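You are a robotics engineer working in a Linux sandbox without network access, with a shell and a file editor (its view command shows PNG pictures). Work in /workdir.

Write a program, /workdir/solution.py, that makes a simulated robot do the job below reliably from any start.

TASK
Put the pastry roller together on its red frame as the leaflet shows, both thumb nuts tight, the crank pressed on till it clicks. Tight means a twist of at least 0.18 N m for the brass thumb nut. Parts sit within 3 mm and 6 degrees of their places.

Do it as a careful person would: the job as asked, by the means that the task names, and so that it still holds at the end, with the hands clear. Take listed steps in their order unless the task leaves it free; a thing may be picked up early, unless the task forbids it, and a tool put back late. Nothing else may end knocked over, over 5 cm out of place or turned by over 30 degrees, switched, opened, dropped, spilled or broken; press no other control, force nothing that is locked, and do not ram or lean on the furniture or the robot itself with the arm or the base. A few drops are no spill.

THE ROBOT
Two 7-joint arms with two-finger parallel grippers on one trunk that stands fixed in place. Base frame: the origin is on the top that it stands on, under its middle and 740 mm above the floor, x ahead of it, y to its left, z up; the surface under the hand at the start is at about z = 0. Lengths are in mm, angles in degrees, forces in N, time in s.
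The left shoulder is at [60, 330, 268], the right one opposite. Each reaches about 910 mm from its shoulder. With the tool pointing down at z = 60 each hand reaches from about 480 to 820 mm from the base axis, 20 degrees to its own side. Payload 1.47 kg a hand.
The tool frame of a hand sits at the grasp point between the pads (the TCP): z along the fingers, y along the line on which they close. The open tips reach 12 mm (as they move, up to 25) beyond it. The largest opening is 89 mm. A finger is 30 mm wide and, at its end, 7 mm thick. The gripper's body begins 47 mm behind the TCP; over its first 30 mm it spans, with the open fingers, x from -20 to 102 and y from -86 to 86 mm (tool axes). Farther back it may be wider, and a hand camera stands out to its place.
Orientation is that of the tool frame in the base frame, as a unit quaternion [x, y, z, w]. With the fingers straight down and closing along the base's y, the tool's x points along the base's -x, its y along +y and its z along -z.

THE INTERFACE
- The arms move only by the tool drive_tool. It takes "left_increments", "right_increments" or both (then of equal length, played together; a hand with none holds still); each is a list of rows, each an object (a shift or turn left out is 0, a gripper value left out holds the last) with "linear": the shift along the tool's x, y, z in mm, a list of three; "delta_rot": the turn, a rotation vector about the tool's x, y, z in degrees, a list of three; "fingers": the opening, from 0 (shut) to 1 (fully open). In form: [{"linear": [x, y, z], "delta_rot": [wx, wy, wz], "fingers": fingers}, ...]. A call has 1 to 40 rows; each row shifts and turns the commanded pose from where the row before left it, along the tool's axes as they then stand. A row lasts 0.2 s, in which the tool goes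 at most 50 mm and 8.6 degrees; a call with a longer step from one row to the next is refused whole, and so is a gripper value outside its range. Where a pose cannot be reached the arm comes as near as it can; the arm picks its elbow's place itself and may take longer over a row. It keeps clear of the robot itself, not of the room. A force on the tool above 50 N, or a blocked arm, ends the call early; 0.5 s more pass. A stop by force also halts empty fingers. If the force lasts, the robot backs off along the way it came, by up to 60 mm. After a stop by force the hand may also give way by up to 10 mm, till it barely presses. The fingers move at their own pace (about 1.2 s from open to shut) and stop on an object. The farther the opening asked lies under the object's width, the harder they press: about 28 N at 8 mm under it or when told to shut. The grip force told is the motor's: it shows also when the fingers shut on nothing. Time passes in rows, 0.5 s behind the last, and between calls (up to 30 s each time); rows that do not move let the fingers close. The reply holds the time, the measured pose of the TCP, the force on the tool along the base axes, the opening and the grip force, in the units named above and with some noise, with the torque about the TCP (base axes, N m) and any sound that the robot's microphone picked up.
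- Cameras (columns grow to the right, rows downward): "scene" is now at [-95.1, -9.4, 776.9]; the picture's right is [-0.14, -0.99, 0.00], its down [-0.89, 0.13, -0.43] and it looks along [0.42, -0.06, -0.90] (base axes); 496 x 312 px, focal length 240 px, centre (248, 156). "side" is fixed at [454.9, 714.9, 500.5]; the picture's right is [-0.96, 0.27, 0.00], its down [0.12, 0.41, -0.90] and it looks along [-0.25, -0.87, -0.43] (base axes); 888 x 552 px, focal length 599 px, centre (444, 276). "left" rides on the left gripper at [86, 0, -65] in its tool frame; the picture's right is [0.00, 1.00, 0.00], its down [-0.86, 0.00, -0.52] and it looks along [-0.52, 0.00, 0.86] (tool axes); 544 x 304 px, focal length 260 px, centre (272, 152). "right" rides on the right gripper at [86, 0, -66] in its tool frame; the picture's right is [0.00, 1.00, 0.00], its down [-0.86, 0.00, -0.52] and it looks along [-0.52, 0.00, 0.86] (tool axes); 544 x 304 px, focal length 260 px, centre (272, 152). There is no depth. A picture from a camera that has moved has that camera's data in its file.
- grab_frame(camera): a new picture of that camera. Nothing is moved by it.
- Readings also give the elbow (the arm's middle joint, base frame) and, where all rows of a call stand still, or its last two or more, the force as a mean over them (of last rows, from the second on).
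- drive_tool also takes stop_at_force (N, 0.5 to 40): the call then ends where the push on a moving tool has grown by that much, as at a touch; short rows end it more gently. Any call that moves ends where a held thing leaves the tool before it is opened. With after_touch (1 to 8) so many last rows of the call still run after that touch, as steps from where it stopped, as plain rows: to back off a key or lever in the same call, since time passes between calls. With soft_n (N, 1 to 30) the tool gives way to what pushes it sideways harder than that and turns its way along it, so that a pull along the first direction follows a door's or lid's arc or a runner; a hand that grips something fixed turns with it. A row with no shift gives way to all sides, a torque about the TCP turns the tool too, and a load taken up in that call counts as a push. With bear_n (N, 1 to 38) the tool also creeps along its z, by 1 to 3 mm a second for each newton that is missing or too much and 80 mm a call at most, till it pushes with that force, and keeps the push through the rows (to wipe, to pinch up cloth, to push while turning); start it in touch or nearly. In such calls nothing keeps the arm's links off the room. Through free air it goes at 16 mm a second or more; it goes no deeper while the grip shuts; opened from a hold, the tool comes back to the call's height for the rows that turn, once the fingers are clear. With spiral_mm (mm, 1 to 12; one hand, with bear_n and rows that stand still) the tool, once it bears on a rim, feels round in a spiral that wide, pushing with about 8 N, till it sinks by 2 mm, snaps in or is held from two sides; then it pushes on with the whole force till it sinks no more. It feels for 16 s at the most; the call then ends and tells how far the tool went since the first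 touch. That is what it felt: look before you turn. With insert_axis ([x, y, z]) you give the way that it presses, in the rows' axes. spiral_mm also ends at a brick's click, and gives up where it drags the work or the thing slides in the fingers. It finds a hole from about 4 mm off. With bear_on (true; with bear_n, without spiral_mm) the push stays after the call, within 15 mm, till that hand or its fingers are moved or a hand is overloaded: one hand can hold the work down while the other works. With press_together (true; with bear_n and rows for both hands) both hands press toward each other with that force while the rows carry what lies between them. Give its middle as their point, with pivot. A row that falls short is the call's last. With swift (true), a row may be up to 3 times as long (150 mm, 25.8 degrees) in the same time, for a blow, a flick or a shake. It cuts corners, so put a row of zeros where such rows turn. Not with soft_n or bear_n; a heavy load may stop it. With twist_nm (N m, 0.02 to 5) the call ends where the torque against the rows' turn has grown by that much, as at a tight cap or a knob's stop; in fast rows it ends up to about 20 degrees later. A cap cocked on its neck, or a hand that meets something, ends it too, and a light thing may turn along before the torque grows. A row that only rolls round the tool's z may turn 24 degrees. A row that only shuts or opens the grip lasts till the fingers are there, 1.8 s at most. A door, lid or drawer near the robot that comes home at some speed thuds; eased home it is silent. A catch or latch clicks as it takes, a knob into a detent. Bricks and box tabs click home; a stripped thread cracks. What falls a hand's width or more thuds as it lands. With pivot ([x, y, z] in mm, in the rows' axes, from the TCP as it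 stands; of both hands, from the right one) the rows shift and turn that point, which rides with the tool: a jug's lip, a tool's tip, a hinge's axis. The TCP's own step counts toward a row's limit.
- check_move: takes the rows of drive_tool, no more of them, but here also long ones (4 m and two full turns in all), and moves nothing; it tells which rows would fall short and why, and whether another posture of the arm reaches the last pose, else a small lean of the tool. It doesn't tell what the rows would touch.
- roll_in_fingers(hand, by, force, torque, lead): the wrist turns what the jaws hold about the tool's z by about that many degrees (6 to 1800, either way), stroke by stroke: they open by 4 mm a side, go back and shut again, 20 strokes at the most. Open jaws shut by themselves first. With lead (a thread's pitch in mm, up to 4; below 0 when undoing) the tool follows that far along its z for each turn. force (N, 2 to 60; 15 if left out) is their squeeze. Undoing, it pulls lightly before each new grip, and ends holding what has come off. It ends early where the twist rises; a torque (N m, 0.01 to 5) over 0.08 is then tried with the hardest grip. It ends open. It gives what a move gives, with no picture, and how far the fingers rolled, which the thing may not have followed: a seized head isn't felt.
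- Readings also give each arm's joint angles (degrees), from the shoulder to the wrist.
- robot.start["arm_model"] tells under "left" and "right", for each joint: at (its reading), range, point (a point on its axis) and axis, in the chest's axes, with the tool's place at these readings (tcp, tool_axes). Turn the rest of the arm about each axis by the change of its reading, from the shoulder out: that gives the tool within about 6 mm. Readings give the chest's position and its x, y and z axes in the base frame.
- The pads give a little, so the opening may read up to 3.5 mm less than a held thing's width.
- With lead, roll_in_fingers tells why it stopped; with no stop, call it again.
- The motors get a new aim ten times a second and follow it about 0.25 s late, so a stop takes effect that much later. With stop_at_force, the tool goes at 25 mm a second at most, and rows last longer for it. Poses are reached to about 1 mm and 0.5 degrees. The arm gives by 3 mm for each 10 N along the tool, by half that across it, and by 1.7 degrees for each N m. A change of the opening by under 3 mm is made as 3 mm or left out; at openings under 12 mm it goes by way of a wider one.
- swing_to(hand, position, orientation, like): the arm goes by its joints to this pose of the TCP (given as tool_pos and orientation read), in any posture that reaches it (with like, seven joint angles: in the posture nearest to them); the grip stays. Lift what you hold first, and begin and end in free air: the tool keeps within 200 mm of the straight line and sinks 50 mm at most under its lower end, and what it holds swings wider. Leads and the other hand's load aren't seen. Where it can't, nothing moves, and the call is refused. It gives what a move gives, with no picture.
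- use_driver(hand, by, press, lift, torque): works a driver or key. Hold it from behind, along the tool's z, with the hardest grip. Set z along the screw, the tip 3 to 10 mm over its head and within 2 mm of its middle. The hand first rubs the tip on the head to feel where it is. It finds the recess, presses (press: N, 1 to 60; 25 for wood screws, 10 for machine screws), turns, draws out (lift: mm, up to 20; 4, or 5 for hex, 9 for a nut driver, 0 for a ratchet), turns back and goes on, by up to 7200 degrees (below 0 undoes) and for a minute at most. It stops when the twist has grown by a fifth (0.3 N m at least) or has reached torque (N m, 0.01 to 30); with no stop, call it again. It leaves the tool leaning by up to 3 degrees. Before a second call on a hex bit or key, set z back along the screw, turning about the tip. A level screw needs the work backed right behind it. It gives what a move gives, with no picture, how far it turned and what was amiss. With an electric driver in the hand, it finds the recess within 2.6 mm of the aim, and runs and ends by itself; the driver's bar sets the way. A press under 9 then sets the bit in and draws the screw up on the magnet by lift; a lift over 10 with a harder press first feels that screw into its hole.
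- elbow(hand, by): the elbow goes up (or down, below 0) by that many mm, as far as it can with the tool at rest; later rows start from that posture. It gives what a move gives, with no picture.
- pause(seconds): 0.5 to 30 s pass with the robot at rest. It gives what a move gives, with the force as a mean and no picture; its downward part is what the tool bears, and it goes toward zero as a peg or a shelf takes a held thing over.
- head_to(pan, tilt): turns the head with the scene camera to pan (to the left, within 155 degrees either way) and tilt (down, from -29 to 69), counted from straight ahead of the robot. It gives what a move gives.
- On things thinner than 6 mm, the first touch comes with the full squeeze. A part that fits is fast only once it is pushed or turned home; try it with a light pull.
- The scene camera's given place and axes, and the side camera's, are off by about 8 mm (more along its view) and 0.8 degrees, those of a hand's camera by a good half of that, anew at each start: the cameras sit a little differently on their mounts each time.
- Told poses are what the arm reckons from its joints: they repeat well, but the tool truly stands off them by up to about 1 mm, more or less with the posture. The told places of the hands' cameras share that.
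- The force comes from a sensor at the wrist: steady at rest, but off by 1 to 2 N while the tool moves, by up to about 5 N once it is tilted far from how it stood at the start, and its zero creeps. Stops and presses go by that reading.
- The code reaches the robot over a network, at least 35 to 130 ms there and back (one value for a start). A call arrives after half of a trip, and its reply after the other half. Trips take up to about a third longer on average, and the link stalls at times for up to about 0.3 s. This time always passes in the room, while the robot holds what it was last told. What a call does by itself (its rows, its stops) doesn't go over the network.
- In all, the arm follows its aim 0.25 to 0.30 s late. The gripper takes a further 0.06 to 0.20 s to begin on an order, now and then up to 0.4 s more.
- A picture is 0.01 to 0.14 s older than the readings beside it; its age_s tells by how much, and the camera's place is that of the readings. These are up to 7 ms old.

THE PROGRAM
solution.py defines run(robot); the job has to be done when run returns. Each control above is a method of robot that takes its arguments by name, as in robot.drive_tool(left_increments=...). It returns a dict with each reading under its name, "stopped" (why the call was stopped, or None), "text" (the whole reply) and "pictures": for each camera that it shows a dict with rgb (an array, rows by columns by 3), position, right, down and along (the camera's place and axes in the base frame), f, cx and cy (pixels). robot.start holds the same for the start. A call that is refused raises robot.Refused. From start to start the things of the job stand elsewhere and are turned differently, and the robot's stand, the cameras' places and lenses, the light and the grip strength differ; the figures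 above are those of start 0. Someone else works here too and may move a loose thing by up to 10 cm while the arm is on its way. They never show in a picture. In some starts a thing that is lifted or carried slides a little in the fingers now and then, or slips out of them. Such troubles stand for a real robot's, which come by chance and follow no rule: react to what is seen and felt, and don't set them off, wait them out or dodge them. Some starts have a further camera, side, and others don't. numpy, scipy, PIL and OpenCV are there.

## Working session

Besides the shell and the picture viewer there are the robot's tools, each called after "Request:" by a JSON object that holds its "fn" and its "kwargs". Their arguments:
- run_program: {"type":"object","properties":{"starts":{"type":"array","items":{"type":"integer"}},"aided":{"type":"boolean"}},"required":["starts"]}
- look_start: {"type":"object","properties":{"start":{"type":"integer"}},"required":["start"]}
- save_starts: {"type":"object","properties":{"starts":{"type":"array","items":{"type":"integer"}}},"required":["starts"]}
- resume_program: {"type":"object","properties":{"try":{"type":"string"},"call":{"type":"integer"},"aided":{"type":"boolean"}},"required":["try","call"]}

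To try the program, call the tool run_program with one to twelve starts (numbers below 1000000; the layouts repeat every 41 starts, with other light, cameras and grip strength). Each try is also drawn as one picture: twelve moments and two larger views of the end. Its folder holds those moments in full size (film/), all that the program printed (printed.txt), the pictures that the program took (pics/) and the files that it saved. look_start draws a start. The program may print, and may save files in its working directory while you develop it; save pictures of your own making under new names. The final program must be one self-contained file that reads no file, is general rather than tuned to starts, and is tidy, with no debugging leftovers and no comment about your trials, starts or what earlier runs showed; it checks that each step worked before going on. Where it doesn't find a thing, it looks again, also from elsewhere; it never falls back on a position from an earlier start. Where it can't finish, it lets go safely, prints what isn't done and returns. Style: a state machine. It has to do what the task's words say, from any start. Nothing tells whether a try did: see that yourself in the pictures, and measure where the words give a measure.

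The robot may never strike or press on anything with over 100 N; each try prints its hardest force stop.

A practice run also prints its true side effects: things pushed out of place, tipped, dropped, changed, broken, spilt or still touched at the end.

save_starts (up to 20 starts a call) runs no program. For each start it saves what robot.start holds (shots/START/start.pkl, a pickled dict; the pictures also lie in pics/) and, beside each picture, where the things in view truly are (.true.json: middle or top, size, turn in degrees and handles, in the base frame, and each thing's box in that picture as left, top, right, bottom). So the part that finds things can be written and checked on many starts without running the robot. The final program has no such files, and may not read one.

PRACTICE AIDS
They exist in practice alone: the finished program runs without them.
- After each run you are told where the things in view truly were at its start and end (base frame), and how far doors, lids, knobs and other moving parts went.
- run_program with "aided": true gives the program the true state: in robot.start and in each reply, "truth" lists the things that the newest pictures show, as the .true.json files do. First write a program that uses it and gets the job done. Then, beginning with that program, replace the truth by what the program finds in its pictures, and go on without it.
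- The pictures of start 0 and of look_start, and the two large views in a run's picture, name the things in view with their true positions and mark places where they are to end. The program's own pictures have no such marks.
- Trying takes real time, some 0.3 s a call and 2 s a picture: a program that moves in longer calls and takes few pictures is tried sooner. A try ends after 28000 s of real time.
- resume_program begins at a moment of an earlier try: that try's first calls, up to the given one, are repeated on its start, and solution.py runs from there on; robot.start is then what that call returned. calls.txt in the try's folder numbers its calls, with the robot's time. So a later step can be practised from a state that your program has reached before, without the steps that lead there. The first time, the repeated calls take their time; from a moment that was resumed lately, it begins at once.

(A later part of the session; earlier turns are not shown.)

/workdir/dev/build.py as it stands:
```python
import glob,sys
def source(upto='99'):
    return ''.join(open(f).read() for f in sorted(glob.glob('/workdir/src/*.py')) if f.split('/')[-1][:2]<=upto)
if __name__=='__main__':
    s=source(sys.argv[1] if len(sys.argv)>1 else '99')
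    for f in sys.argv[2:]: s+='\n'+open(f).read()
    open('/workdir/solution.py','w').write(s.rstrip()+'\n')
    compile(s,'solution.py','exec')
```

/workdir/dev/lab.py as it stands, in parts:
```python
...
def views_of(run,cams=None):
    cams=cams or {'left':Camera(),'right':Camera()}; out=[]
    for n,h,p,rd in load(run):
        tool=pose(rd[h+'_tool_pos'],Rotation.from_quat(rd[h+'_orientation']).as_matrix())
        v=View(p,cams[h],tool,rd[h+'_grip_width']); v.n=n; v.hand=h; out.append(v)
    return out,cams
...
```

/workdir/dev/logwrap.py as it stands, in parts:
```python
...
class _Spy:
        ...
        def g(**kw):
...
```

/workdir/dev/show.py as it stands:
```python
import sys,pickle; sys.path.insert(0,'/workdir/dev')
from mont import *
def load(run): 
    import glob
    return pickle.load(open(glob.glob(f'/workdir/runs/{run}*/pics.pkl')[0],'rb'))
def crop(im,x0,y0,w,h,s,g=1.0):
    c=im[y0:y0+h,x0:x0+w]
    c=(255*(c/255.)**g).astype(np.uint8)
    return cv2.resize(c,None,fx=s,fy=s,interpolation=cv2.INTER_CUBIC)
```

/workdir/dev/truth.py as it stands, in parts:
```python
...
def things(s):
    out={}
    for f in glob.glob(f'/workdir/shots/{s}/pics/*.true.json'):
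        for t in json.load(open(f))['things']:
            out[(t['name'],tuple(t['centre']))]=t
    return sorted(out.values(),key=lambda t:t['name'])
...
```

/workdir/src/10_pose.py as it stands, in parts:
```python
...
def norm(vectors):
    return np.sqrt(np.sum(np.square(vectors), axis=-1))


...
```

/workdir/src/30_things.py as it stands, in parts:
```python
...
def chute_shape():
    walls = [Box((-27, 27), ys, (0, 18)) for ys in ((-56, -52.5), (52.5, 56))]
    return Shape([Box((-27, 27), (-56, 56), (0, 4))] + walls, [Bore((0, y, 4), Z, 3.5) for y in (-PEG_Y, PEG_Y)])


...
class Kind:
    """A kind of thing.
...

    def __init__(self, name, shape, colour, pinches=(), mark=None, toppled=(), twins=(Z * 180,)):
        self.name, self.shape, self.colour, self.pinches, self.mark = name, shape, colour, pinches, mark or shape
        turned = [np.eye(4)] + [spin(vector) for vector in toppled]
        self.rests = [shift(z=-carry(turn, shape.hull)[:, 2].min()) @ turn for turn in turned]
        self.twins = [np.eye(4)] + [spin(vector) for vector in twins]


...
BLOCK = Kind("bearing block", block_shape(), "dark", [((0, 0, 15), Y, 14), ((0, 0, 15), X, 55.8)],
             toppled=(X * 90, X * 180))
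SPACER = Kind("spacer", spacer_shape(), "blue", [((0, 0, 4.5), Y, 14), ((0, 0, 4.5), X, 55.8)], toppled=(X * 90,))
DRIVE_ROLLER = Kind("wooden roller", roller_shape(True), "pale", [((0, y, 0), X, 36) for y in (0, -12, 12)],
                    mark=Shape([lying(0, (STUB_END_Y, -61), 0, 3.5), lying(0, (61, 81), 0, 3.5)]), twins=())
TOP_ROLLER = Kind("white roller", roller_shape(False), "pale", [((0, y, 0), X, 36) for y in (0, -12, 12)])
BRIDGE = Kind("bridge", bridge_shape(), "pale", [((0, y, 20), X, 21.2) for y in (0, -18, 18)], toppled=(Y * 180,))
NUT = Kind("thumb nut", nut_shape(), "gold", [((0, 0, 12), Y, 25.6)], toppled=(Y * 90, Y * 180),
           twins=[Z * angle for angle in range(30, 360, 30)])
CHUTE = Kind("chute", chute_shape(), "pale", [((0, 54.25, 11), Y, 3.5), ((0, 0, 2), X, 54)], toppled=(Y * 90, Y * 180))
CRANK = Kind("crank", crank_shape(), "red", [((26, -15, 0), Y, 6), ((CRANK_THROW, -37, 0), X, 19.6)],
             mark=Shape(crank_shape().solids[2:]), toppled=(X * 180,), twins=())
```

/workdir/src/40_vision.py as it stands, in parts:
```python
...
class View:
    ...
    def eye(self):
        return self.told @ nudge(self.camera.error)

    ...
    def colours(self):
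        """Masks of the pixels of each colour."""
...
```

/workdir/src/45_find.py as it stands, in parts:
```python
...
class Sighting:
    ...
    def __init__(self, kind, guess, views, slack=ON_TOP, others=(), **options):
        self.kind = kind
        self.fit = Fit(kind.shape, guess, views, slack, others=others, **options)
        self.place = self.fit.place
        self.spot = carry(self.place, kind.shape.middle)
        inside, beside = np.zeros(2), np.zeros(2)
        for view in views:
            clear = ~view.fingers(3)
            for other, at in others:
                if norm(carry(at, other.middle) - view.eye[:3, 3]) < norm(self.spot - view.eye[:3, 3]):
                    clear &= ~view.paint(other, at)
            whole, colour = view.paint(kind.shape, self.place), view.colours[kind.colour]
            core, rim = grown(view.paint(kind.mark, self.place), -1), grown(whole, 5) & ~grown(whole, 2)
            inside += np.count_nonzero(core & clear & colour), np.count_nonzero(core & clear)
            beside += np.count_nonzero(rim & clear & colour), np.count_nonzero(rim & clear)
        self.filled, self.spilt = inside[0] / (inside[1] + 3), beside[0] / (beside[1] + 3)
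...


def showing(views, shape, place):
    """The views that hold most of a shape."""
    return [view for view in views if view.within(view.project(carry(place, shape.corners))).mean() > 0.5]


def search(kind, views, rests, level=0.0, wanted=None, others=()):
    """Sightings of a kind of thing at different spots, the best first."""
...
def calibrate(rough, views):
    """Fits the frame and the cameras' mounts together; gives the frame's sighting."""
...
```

View /workdir/pics/a.png

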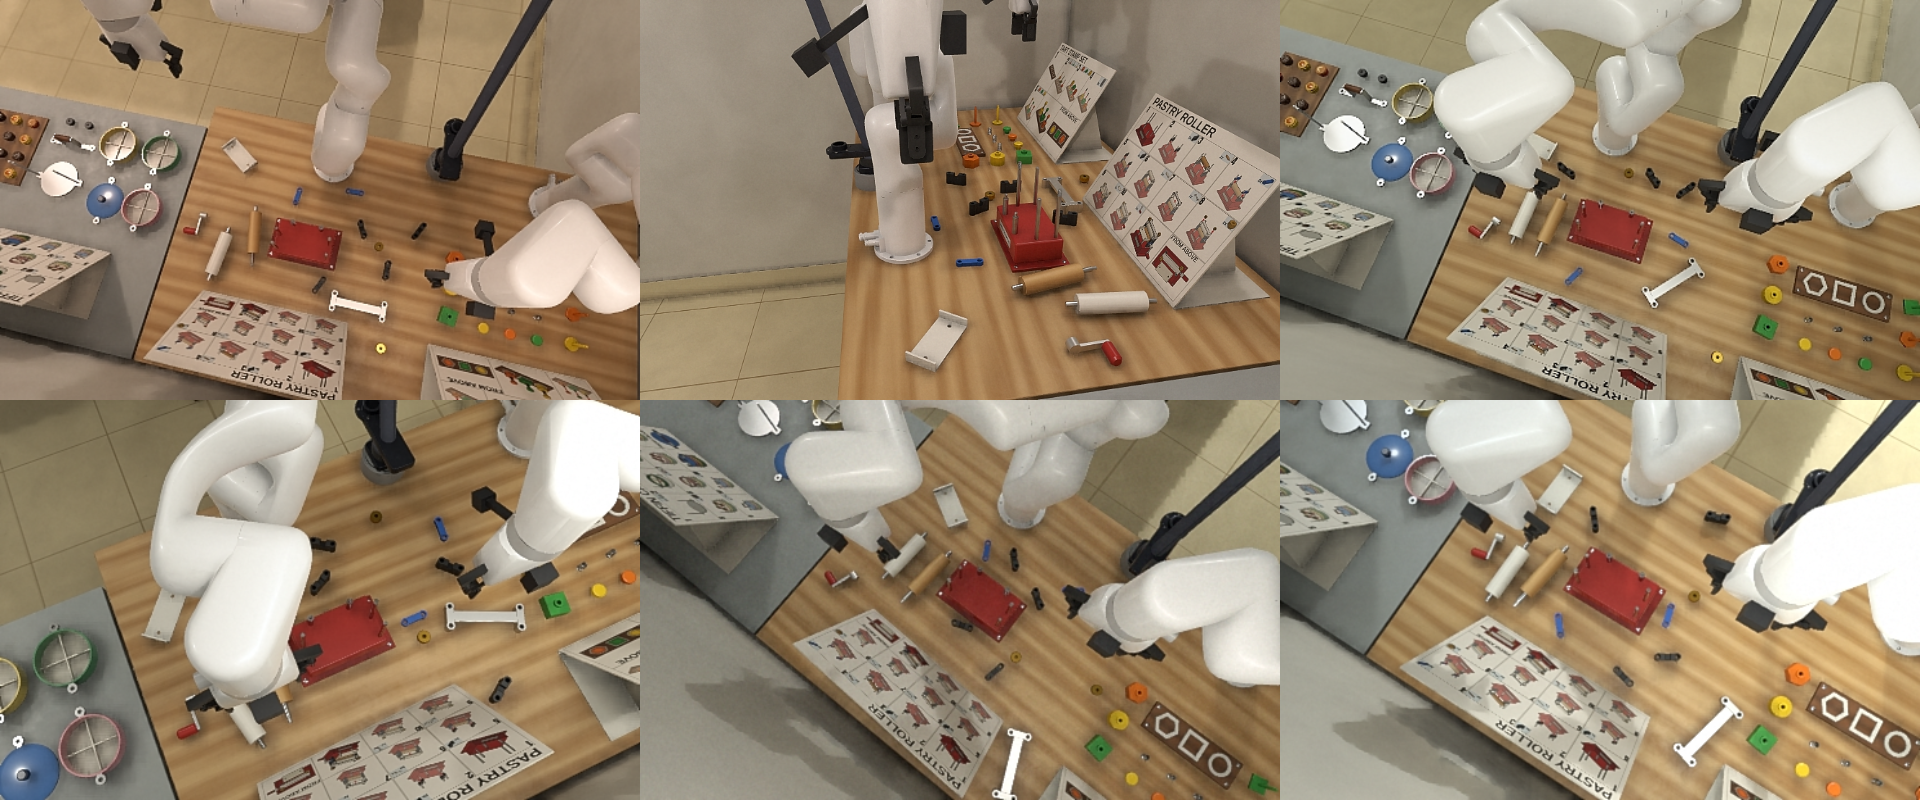

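```bash
cd /workdir && python3 - <<'E'
p='/workdir/src/45_find.py'; s=open(p).read()
s=s.replace("""            beside += np.count_nonzero(rim & clear & colour), np.count_nonzero(rim & clear)
        self.filled, self.spilt = inside[0] / (inside[1] + 3), beside[0] / (beside[1] + 3)
        self.merit = (0.8 * self.fit.support + 0.2 * self.fit.detail) * min(1.0, self.filled / 0.55) * (1 - self.spilt)
""","""            beside += np.count_nonzero(rim & clear & view.colours["wood"]), np.count_nonzero(rim & clear)
        self.filled, self.apart = inside[0] / (inside[1] + 3), (beside[0] + 3) / (beside[1] + 3)
        edges = (1 - kind.inner) * self.fit.support + kind.inner * self.fit.detail
        self.merit = edges * min(1.0, self.filled / 0.55) * min(1.0, self.apart / 0.75)
""")
open(p,'w').write(s)
p='/workdir/src/30_things.py'; s=open(p).read()
s=s.replace("toppled=(), twins=(Z * 180,)):","toppled=(), twins=(Z * 180,), inner=0.2):").replace("        turned = [np.eye(4)]","        self.inner = inner\n        turned = [np.eye(4)]")
s=s.replace("twins=[Z * angle for angle in range(30, 360, 30)])","twins=[Z * angle for angle in range(30, 360, 30)], inner=0.5)")
s=s.replace('''CHUTE = Kind("chute", chute_shape(), "pale", [((0, 54.25, 11), Y, 3.5), ((0, 0, 2), X, 54)], toppled=(Y * 90, Y * 180))''','''CHUTE = Kind("chute", chute_shape(), "pale", [((0, 54.25, 11), Y, 3.5), ((0, 54.25, 9), X, 54), ((0, 0, 2), X, 54)],
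             toppled=(Y * 90, Y * 180))''')
open(p,'w').write(s)
E
cat > dev/t_find.py <<'E'
exec(open('/workdir/dev/lab.py').read())
import re
NAMES={'bearing block':BLOCK,'roller spacer':SPACER,'wooden drive roller':DRIVE_ROLLER,'white top roller':TOP_ROLLER,'roller bridge':BRIDGE,'brass thumb nut':NUT,'feed chute':CHUTE,'roller crank':CRANK}
def prep(run):
    V,c=views_of(run); [v.tones for v in V]
    F=search(FRAME,V[:6],FRAME.rests)[0]
    s=calibrate(F.place,showing(V,FRAME.shape,F.place))
    return V,c,s
if __name__=='__main__':
  for s in (5,7,10,13,18,30,2,22,27,3):
    V,c,F=prep(f'016_start{s}/' [:-1] if s>9 else f'016_start{s}/../016_start{s}')
    T=[t for t in things(s) if t['name'] in NAMES]; t0=time.time(); line=''
    for name,k in NAMES.items():
        S=search(k,V,k.rests[:1],others=[(FRAME.shape,F.place)])
        tr=[np.array(t['centre']) for t in T if t['name']==name]
        good=[min(S,key=lambda x:norm(x.spot-p)) if S else None for p in tr]
        line+=f' {name.split()[-1][:3]}:'+','.join(f'{g.merit:.2f}/{norm((g.spot-p)[:2]):.0f}' if g and norm(g.spot-p)<15 else 'MISS' for g,p in zip(good,tr))
        bad=[x for x in S if all(norm(x.spot-p)>15 for p in tr) and x.merit>0.3]
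        if bad: line+=f'[!{bad[0].merit:.2f}@{bad[0].spot[0]:.0f},{bad[0].spot[1]:.0f}]'
    print(s,F.place[:2,3],'%.0fs'%(time.time()-t0),line)
E
python3 dev/t_find.py
```

```text
5 [ 339.09 -109.98] 8s  blo:0.92/1,0.83/2,0.84/1,0.80/2 spa:0.86/2,0.91/1 rol:0.66/1 rol:0.73/1[!0.61@-68,532] bri:0.82/1 nut:0.70/2,0.84/1[!0.59@592,430] chu:MISS[!0.75@-88,528] cra:0.80/1
7 [339.6  -59.93] 9s  blo:0.68/1,0.70/1,0.76/1,0.76/0 spa:0.78/1,0.71/1 rol:0.33/12 rol:0.60/2[!0.53@-65,531] bri:0.74/1 nut:0.64/1,0.64/0[!0.56@588,486] chu:0.72/2[!0.78@-84,532] cra:0.57/0
10 [ 290.29 -109.97] 9s  blo:0.64/2,0.83/1,0.75/1,0.83/1 spa:0.90/1,0.74/2 rol:0.67/1 rol:0.70/2[!0.83@-110,539] bri:0.74/2[!0.46@-96,537] nut:0.68/1,0.78/1[!0.65@534,426] chu:0.68/1[!0.40@44,-526] cra:0.73/1[!0.33@292,-445]
13 [290.62 -59.97] 7s  blo:0.72/0,0.68/1,0.84/1,0.80/0 spa:0.86/1,0.85/2 rol:0.75/1 rol:0.76/1[!0.30@338,244] bri:0.74/0 nut:0.78/1,0.73/0[!0.38@533,488] chu:0.76/4 cra:0.74/1[!0.42@344,-416]
18 [341.36 -60.64] 6s  blo:0.73/2,0.76/2,0.68/1,0.65/1 spa:0.75/2,0.89/1 rol:0.60/2 rol:0.67/2[!0.35@-64,540] bri:0.71/1 nut:0.52/0,0.74/2[!0.49@453,469] chu:MISS[!0.45@-83,540] cra:0.65/1
30 [290.67  -9.26] 7s  blo:0.86/2,0.75/0,0.88/1,0.68/1[!0.40@391,420] spa:0.88/1,0.93/1 rol:0.74/1 rol:0.74/1 bri:0.85/1 nut:0.80/0,0.76/2 chu:0.81/1 cra:0.75/1[!0.36@409,-360]
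2 [ 340.48 -260.33] 5s  blo:MISS,MISS,MISS,MISS[!0.81@407,-258] spa:MISS,MISS[!0.80@212,-329] rol:0.67/6 rol:0.75/5[!0.30@539,-106] bri:MISS[!0.70@596,34] nut:MISS,MISS[!0.65@389,-107] chu:MISS[!0.86@174,-476] cra:MISS[!0.68@493,-578]
22 [ 339.61 -259.74] 5s  blo:0.66/1,0.59/0,0.75/1,0.82/0 spa:0.84/1,0.94/1 rol:0.63/1 rol:0.78/1 bri:0.84/1 nut:0.74/1,0.70/1[!0.48@451,268] chu:0.91/1[!0.30@424,42] cra:0.73/2[!0.31@396,-603]
27 [ 340.48 -260.33] 6s  blo:0.81/1,0.79/0,0.76/2,0.77/0 spa:0.80/0,0.73/1 rol:0.67/1 rol:0.75/1[!0.30@539,-106] bri:0.70/2 nut:0.58/2,0.65/1[!0.41@453,271] chu:0.86/0[!0.53@-86,-85] cra:0.68/1[!0.30@539,-609]
3 [ 342.6  -369.71] 3s  blo:0.68/10,0.86/6,0.72/5,0.60/13[!0.33@597,154] spa:0.58/10,0.62/10 rol:0.37/14 rol:0.51/10[!0.73@765,29] bri:0.15/13 nut:0.64/13,0.65/7[!0.64@595,141] chu:0.81/12[!0.77@-99,217] cra:0.68/15[!0.34@394,-720]
```

```bash
cd /workdir && ls -la . src dev && cat src/00_head.py src/10_pose.py src/20_solids.py src/30_things.py
```

```text
.:
total 76
drwxr-xr-x  8 agent agent  4096 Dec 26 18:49 .
drwxr-xr-x 22 root  root   4096 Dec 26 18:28 ..
drwxr-xr-x  2 agent agent  4096 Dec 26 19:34 dev
drwxr-xr-x  2 agent agent  4096 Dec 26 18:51 pics
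drwxr-xr-x 27 agent agent  4096 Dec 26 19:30 runs
drwxr-xr-x 42 agent agent  4096 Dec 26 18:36 shots
-rw-r--r--  1 agent agent 43913 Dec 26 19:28 solution.py
drwxr-xr-x  2 agent agent  4096 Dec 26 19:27 src
drwxr-xr-x  3 agent agent  4096 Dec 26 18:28 start0

dev:
total 100
drwxr-xr-x 2 agent agent 4096 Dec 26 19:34 .
drwxr-xr-x 8 agent agent 4096 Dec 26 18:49 ..
-rw-r--r-- 1 agent agent 2948 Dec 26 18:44 base.py
-rw-r--r-- 1 agent agent  378 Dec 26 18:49 build.py
-rw-r--r-- 1 agent agent 1004 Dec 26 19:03 e1.py
-rw-r--r-- 1 agent agent  970 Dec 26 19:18 e2.py
-rw-r--r-- 1 agent agent  949 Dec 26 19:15 e3.py
-rw-r--r-- 1 agent agent 1514 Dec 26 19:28 e_survey.py
-rw-r--r-- 1 agent agent 2969 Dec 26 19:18 exp.py
-rw-r--r-- 1 agent agent 1925 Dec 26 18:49 g1.py
-rw-r--r-- 1 agent agent 1573 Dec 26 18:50 g2.py
-rw-r--r-- 1 agent agent 3559 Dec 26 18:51 g3.py
-rw-r--r-- 1 agent agent 4207 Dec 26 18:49 geo.py
-rw-r--r-- 1 agent agent  643 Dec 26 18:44 kin0.py
-rw-r--r-- 1 agent agent 2285 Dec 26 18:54 kin1.py
-rw-r--r-- 1 agent agent 1419 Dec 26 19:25 lab.py
-rw-r--r-- 1 agent agent 1773 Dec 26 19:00 logwrap.py
-rw-r--r-- 1 agent agent  964 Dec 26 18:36 mont.py
-rw-r--r-- 1 agent agent  846 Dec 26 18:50 par.pkl
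-rw-r--r-- 1 agent agent 1039 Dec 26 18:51 par2.pkl
-rw-r--r-- 1 agent agent  355 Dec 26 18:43 show.py
-rw-r--r-- 1 agent agent 1277 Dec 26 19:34 t_find.py
-rw-r--r-- 1 agent agent  746 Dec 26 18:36 truth.py
-rw-r--r-- 1 agent agent  425 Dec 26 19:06 v.py

src:
total 64
drwxr-xr-x 2 agent agent 4096 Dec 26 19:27 .
drwxr-xr-x 8 agent agent 4096 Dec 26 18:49 ..
-rw-r--r-- 1 agent agent  293 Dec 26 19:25 00_head.py
-rw-r--r-- 1 agent agent 1270 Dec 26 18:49 10_pose.py
-rw-r--r-- 1 agent agent 7959 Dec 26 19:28 20_solids.py
-rw-r--r-- 1 agent agent 6151 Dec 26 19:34 30_things.py
-rw-r--r-- 1 agent agent 9922 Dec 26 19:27 40_vision.py
-rw-r--r-- 1 agent agent 6957 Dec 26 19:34 45_find.py
-rw-r--r-- 1 agent agent 8229 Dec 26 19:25 50_arm.py
"""Assembles the pastry roller on its red frame, step by step as its leaflet shows.

Lengths are in mm, angles in degrees and forces in N.  A pose is a 4 x 4 matrix.
"""
import functools
import itertools
import math

import cv2
import numpy as np
from scipy.spatial.transform import Rotation


# ---------------------------------------------------------------- poses

X, Y, Z = np.eye(3)


def pose(position=(0, 0, 0), turn=None):
    matrix = np.eye(4)
    matrix[:3, 3] = position
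    if turn is not None:
        matrix[:3, :3] = turn
    return matrix


def shift(x=0.0, y=0.0, z=0.0):
    return pose((x, y, z))


def spin(vector):
    """The pose that turns by a rotation vector."""
    return pose(turn=cv2.Rodrigues(np.radians(np.asarray(vector, float)))[0])


def nudge(six):
    """The pose with the given three shifts and rotation vector."""
    return shift(*six[:3]) @ spin(six[3:])


def flat(x, y, z, yaw):
    return shift(x, y, z) @ spin(Z * yaw)


def inverse(matrix):
    return pose(-matrix[:3, :3].T @ matrix[:3, 3], matrix[:3, :3].T)


def carry(matrix, points):
    return np.asarray(points, float) @ matrix[:3, :3].T + matrix[:3, 3]


def turn_of(matrix):
    return Rotation.from_matrix(matrix[:3, :3]).as_rotvec(degrees=True)


def yaw_of(matrix):
    return math.degrees(math.atan2(matrix[1, 0], matrix[0, 0]))


def norm(vectors):
    return np.sqrt(np.sum(np.square(vectors), axis=-1))


def unit(vectors):
    return vectors / np.maximum(norm(vectors), 1e-9)[..., None]


def wrap(angle):
    return (angle + 180.0) % 360.0 - 180.0


# ---------------------------------------------------------------- solids
#
# Every solid tells its edges as seen from an eye (points, tangents, the way out of the solid
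# or zero at an inner edge, and which of them face the eye), whether it hides points from
# that eye, and how far points are from it.

SKIN = 0.35


def along(length, step):
    count = max(1, round(length / step))
    return (np.arange(count) + 0.5) / count


def circle(centre, axis, radius, step):
    first = unit(np.cross(axis, X if abs(axis[0]) < 0.9 else Y))
    second = np.cross(axis, first)
    angle = 2 * np.pi * along(max(2 * np.pi * radius, 10 * step), step)[:, None]
    out = np.cos(angle) * first + np.sin(angle) * second
    return centre + radius * out, np.cross(axis, out), out


class Box:
    def __init__(self, xs, ys, zs, rounded=0.0):
        self.low, self.high = np.array([xs, ys, zs], float).T
        self.rounded = rounded
        self.sampled = {}

    def sample(self, step):
        axes, rows = np.eye(3), []
        middle, half = (self.low + self.high) / 2, (self.high - self.low) / 2
        for k, one, two in itertools.product(range(3), (-1, 1), (-1, 1)):
            first, second = one * axes[k - 1], two * axes[k - 2]
            for t in along(2 * half[k], step):
                point = middle + half * (first + second + (2 * t - 1) * axes[k])
                rows.append((point, axes[k], first, second))
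        return np.array(rows).transpose(1, 0, 2)

    def edges(self, eye, step):
        if step not in self.sampled:
            self.sampled[step] = self.sample(step)
        points, tangents, first, second = self.sampled[step]
        ray = eye - points
        sees_first, sees_second = np.sum(ray * first, 1) > 0, np.sum(ray * second, 1) > 0
        outline = sees_first != sees_second
        out = unit(np.cross(tangents, ray))
        out *= (np.sign(np.sum(out * (first + second), 1)) * outline)[:, None]
        if self.rounded:
            return points + self.rounded * (out - first - second), tangents, out, outline
        return points, tangents, out, sees_first | sees_second

    def hides(self, points, eye):
        ray, skin = eye - points + 1e-9, SKIN + 0.3 * self.rounded
        one, two = (self.low + skin - points) / ray, (self.high - skin - points) / ray
        enter, leave = np.minimum(one, two).max(1), np.maximum(one, two).min(1)
        return (leave > np.maximum(enter, 0)) & (enter < 1)

    def distance(self, points):
        beyond = np.maximum(self.low - points, points - self.high)
        return norm(np.maximum(beyond, 0)) + np.minimum(beyond.max(-1), 0)

    def hull(self):
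        return np.array(list(itertools.product(*zip(self.low, self.high))))


class Rod:
    def __init__(self, start, end, radius):
        self.start, self.end, self.radius = np.array(start, float), np.array(end, float), radius
        self.length = norm(self.end - self.start)
        self.axis = (self.end - self.start) / self.length

    def edges(self, eye, step):
        pieces = []
        for centre, face in ((self.start, -self.axis), (self.end, self.axis)):
            points, tangents, radial = circle(centre, self.axis, self.radius, step)
            ray = eye - points
            sees_face, sees_side = ray @ face > 0, np.sum(ray * radial, 1) > 0
            out = unit(np.cross(tangents, ray))
            out *= (np.sign(np.sum(out * (radial + face), 1)) * (sees_face != sees_side))[:, None]
            pieces.append((points, tangents, out, sees_face | sees_side))
        toward = eye - self.start
        toward = toward - (toward @ self.axis) * self.axis
        cosine = min(1.0, self.radius / max(norm(toward), 1e-9))
        line = self.start + along(self.length, step)[:, None] * (self.end - self.start)
        ones = np.ones((len(line), 1))
        for side in (-1, 1):
            out = cosine * unit(toward) + side * math.sqrt(1 - cosine ** 2) * np.cross(self.axis, unit(toward))
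            pieces.append((line + self.radius * out, ones * self.axis, ones * out, ones[:, 0] * cosine < 1))
        return [np.concatenate(column) for column in zip(*pieces)]

    def hides(self, points, eye):
        offset, ray = points - self.start, eye - points
        height, climb = offset @ self.axis, ray @ self.axis + 1e-9
        offset, ray = offset - height[:, None] * self.axis, ray - climb[:, None] * self.axis
        a, b = np.sum(ray * ray, 1) + 1e-12, np.sum(offset * ray, 1)
        spread = b * b - a * (np.sum(offset * offset, 1) - (self.radius - SKIN) ** 2)
        root = np.sqrt(np.maximum(spread, 0))
        one, two = (SKIN - height) / climb, (self.length - SKIN - height) / climb
        enter = np.maximum((-b - root) / a, np.minimum(one, two))
        leave = np.minimum((-b + root) / a, np.maximum(one, two))
        return (spread > 0) & (leave > np.maximum(enter, 0)) & (enter < 1)

    def distance(self, points):
        offset = points - self.start
        height = offset @ self.axis
        beyond = np.stack([norm(offset - height[..., None] * self.axis) - self.radius,
                           np.maximum(-height, height - self.length)], -1)
        return norm(np.maximum(beyond, 0)) + np.minimum(beyond.max(-1), 0)

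    def hull(self):
        return np.concatenate([circle(centre, self.axis, self.radius, self.radius / 2.5)[0]
                               for centre in (self.start, self.end)])


class Bore:
    """The rim of a hole in a face that looks along the axis."""

    def __init__(self, centre, axis, radius):
        self.centre, self.axis, self.radius = np.array(centre, float), np.array(axis, float), radius

    def edges(self, eye, step):
        points, tangents, _ = circle(self.centre, self.axis, self.radius, step * 0.7)
        return points, tangents, 0 * points, unit(eye - points) @ self.axis > 0.2


def upright(x, y, zs, radius):
    return Rod((x, y, zs[0]), (x, y, zs[1]), radius)


def lying(x, ys, z, radius):
    return Rod((x, ys[0], z), (x, ys[1], z), radius)


class Shape:
    """A rigid thing made of solids."""

    def __init__(self, solids, bores=()):
        self.solids, self.bores = list(solids), list(bores)
        hulls = [solid.hull() for solid in self.solids]
        self.hull, self.splits = np.concatenate(hulls), np.cumsum([len(hull) for hull in hulls])[:-1]
        self.middle = (self.hull.min(0) + self.hull.max(0)) / 2
        self.corners = np.array(list(itertools.product(*zip(self.hull.min(0), self.middle, self.hull.max(0)))))

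    def hides(self, points, eye):
        return np.any([solid.hides(points, eye) for solid in self.solids], 0)

    def distance(self, points):
        return np.min([solid.distance(points) for solid in self.solids], 0)

    def cloud(self, step):
        """Points that lie a step apart on the solids' surfaces."""
        clouds = []
        for solid in self.solids:
            hull = solid.hull()
            lines = [np.linspace(low, high, 1 + math.ceil((high - low) / step))
                     for low, high in zip(hull.min(0), hull.max(0))]
            points = np.stack(np.meshgrid(*lines), -1).reshape(-1, 3)
            clouds += [points[np.abs(solid.distance(points) + 0.4 * step) < 0.6 * step], hull]
        return np.concatenate(clouds)

    def edges(self, eye, step):
        """Points, tangents and outward directions of all edges, and which of them show."""
        pieces = [piece.edges(eye, step) for piece in self.solids + self.bores]
        points, tangents, out, shows = [np.concatenate(column) for column in zip(*pieces)]
        owner = np.concatenate([np.full(len(piece[0]), k) for k, piece in enumerate(pieces)])
        shows &= ~self.hides(points, eye)
        for k, solid in enumerate(self.solids):
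            shows &= (owner == k) | (owner >= len(self.solids)) | (solid.distance(points) > SKIN)
        beside = points + out
        out[self.hides(beside + 300 * unit(beside - eye), eye)] = 0
        return points, tangents, out, shows


# ---------------------------------------------------------------- the things of the job
#
# A part's own axes are the frame's when it is in place: the rollers lie along y, the crank is
# on the side of -y, the chute on the side of -x and z is up.

SIDE_Y, POST_X, POST_RADIUS = 70.0, 20.0, 4.0
DECK_Z, SHORT_POST_Z, STUD_Z = 54.0, 146.0, 162.0
PEG_X, PEG_Y, PEG_SHOULDER_Z, PEG_Z = -56.0, 40.0, 92.5, 99.0
BLOCK_HEIGHT, SPACER_HEIGHT, BRIDGE_HEIGHT, NUT_HEIGHT = 30.0, 9.0, 24.0, 18.0
NOTCH_Z, SHAFT_RADIUS, ROLLER_RADIUS = 19.0, 4.5, 18.0
STUB_ROOT_Y, STUB_END_Y, CRANK_THROW = -90.0, -100.0, 52.0


def pin(x, y, low, high, radius):
    return [upright(x, y, (low, high - 1.2), radius), upright(x, y, (high - 2.2, high), radius - 1.2)]


def post_height(x, y):
    return STUD_Z if x * y < 0 else SHORT_POST_Z


def link(y, height):
    """The two bosses that slide over a pair of posts, and their holes."""
    return ([upright(x, y, (0, height), 7.9) for x in (-POST_X, POST_X)],
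            [Bore((x, y, height), Z, 4.4) for x in (-POST_X, POST_X)])


def frame_shapes():
    body = [Box((-74.8, 44.8), (-99.8, 99.8), (0.3, 7), 0.5), Box((-65.5, 33.3), (-81.5, 81.5), (4, DECK_Z), 2)]
    pins = []
    for side in (-1, 1):
        for x in (-POST_X, POST_X):
            pins += pin(x, side * SIDE_Y, DECK_Z - 3, post_height(x, side), POST_RADIUS - 0.1)
        pins += [upright(PEG_X, side * PEG_Y, (DECK_Z - 3, PEG_SHOULDER_Z), 5.9)]
        pins += pin(PEG_X, side * PEG_Y, PEG_SHOULDER_Z - 3, PEG_Z, 3)
    return Shape(body), Shape(pins)


def block_shape():
    bosses, holes = link(0, BLOCK_HEIGHT)
    web = [Box((-20, 20), (-7, 7), (0, NOTCH_Z))]
    web += [Box(xs, (-7, 7), (0, BLOCK_HEIGHT)) for xs in ((-20, -5.5), (5.5, 20))]
    return Shape(bosses + web, holes)


def spacer_shape():
    bosses, holes = link(0, SPACER_HEIGHT)
    return Shape(bosses + [Box((-20, 20), (-7, 7), (0, SPACER_HEIGHT))], holes)


def bridge_shape():
    solids, holes = [Box((-10.6, 10.6), (-SIDE_Y, SIDE_Y), (16, BRIDGE_HEIGHT - 0.2))], []
    for y in (-SIDE_Y, SIDE_Y):
        bosses, bores = link(y, BRIDGE_HEIGHT)
        solids += bosses + [Box((-20, 20), (y - 7, y + 7), (0, BRIDGE_HEIGHT))]
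        holes += bores
    return Shape(solids, holes)


def roller_shape(driven):
    solids = [lying(0, (-60.2, 60.2), 0, ROLLER_RADIUS),
              lying(0, (STUB_ROOT_Y if driven else -81, 81), 0, SHAFT_RADIUS)]
    return Shape(solids + [lying(0, (STUB_END_Y, STUB_ROOT_Y + 1), 0, 3)] * driven)


def chute_shape():
    walls = [Box((-27, 27), ys, (0, 18)) for ys in ((-56, -52.5), (52.5, 56))]
    return Shape([Box((-27, 27), (-56, 56), (0, 4))] + walls, [Bore((0, y, 4), Z, 3.5) for y in (-PEG_Y, PEG_Y)])


def nut_shape():
    return Shape([upright(0, 0, (0, 7), 8), upright(0, 0, (6.3, NUT_HEIGHT - 0.7), 12.8)],
                 [Bore((0, 0, NUT_HEIGHT), Z, 4)])


def crank_shape():
    return Shape([lying(0, (-18, 0), 0, 9.8), Box((0, 58), (-18, -12), (-5.5, 5.5)),
                  lying(CRANK_THROW, (-52, -18), 0, 9.8), lying(CRANK_THROW, (-56, -51), 0, 7)],
                 [Bore((0, 0, 0), Y, 3.6)])


def tip_reach(opening):
    """How far the finger tips stand beyond the TCP."""
    return math.sqrt(59.0 ** 2 - (opening / 2 - 7.5) ** 2) - 34.0


def finger_solids(opening):
    gap, tip = opening / 2, tip_reach(opening)
    steps = ((0, 7.5, tip - 14, tip), (0, 13, tip - 32, tip - 14), (-4, 25, tip - 44, tip - 32),
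             (-4, 45, -75, tip - 44))
    return [Box((-15, 15), sorted((side * (gap + inner), side * (gap + outer))), (back, front))
            for side in (-1, 1) for inner, outer, back, front in steps]


def hand_shape(opening):
    return Shape(finger_solids(opening) + [
        Box((-21, 21), (-50, 50), (-77, -47)), Box((-38, 38), (-53, 53), (-160, -77)),
        Box((-62, -35), (-19, 19), (-125, -77)), Box((68, 104), (-17, 17), (-85, -48)),
        Box((30, 80), (-9, 9), (-115, -70)), upright(0, 0, (-290, -160), 46)])


class Kind:
    """A kind of thing.

    It is told by the colour of its mark, which is all of it or some of it.  Its rests are the
    ways it can lie on a top, the right way up first.  Its twins are the turns after which it
    looks the same.  A pinch is a point in it, the line on which the jaws close and its width there.
    """

    def __init__(self, name, shape, colour, pinches=(), mark=None, toppled=(), twins=(Z * 180,), inner=0.2):
        self.name, self.shape, self.colour, self.pinches, self.mark = name, shape, colour, pinches, mark or shape
        self.inner = inner
        turned = [np.eye(4)] + [spin(vector) for vector in toppled]
        self.rests = [shift(z=-carry(turn, shape.hull)[:, 2].min()) @ turn for turn in turned]
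        self.twins = [np.eye(4)] + [spin(vector) for vector in twins]


FRAME_BODY, FRAME_PINS = frame_shapes()
FRAME = Kind("frame", Shape(FRAME_BODY.solids + FRAME_PINS.solids), "red", mark=FRAME_BODY, twins=())
BLOCK = Kind("bearing block", block_shape(), "dark", [((0, 0, 15), Y, 14), ((0, 0, 15), X, 55.8)],
             toppled=(X * 90, X * 180))
SPACER = Kind("spacer", spacer_shape(), "blue", [((0, 0, 4.5), Y, 14), ((0, 0, 4.5), X, 55.8)], toppled=(X * 90,))
DRIVE_ROLLER = Kind("wooden roller", roller_shape(True), "pale", [((0, y, 0), X, 36) for y in (0, -12, 12)],
                    mark=Shape([lying(0, (STUB_END_Y, -61), 0, 3.5), lying(0, (61, 81), 0, 3.5)]), twins=())
TOP_ROLLER = Kind("white roller", roller_shape(False), "pale", [((0, y, 0), X, 36) for y in (0, -12, 12)])
BRIDGE = Kind("bridge", bridge_shape(), "pale", [((0, y, 20), X, 21.2) for y in (0, -18, 18)], toppled=(Y * 180,))
NUT = Kind("thumb nut", nut_shape(), "gold", [((0, 0, 12), Y, 25.6)], toppled=(Y * 90, Y * 180),
           twins=[Z * angle for angle in range(30, 360, 30)], inner=0.5)
CHUTE = Kind("chute", chute_shape(), "pale", [((0, 54.25, 11), Y, 3.5), ((0, 54.25, 9), X, 54), ((0, 0, 2), X, 54)],
             toppled=(Y * 90, Y * 180))
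CRANK = Kind("crank", crank_shape(), "red", [((26, -15, 0), Y, 6), ((CRANK_THROW, -37, 0), X, 19.6)],
             mark=Shape(crank_shape().solids[2:]), toppled=(X * 180,), twins=())
```

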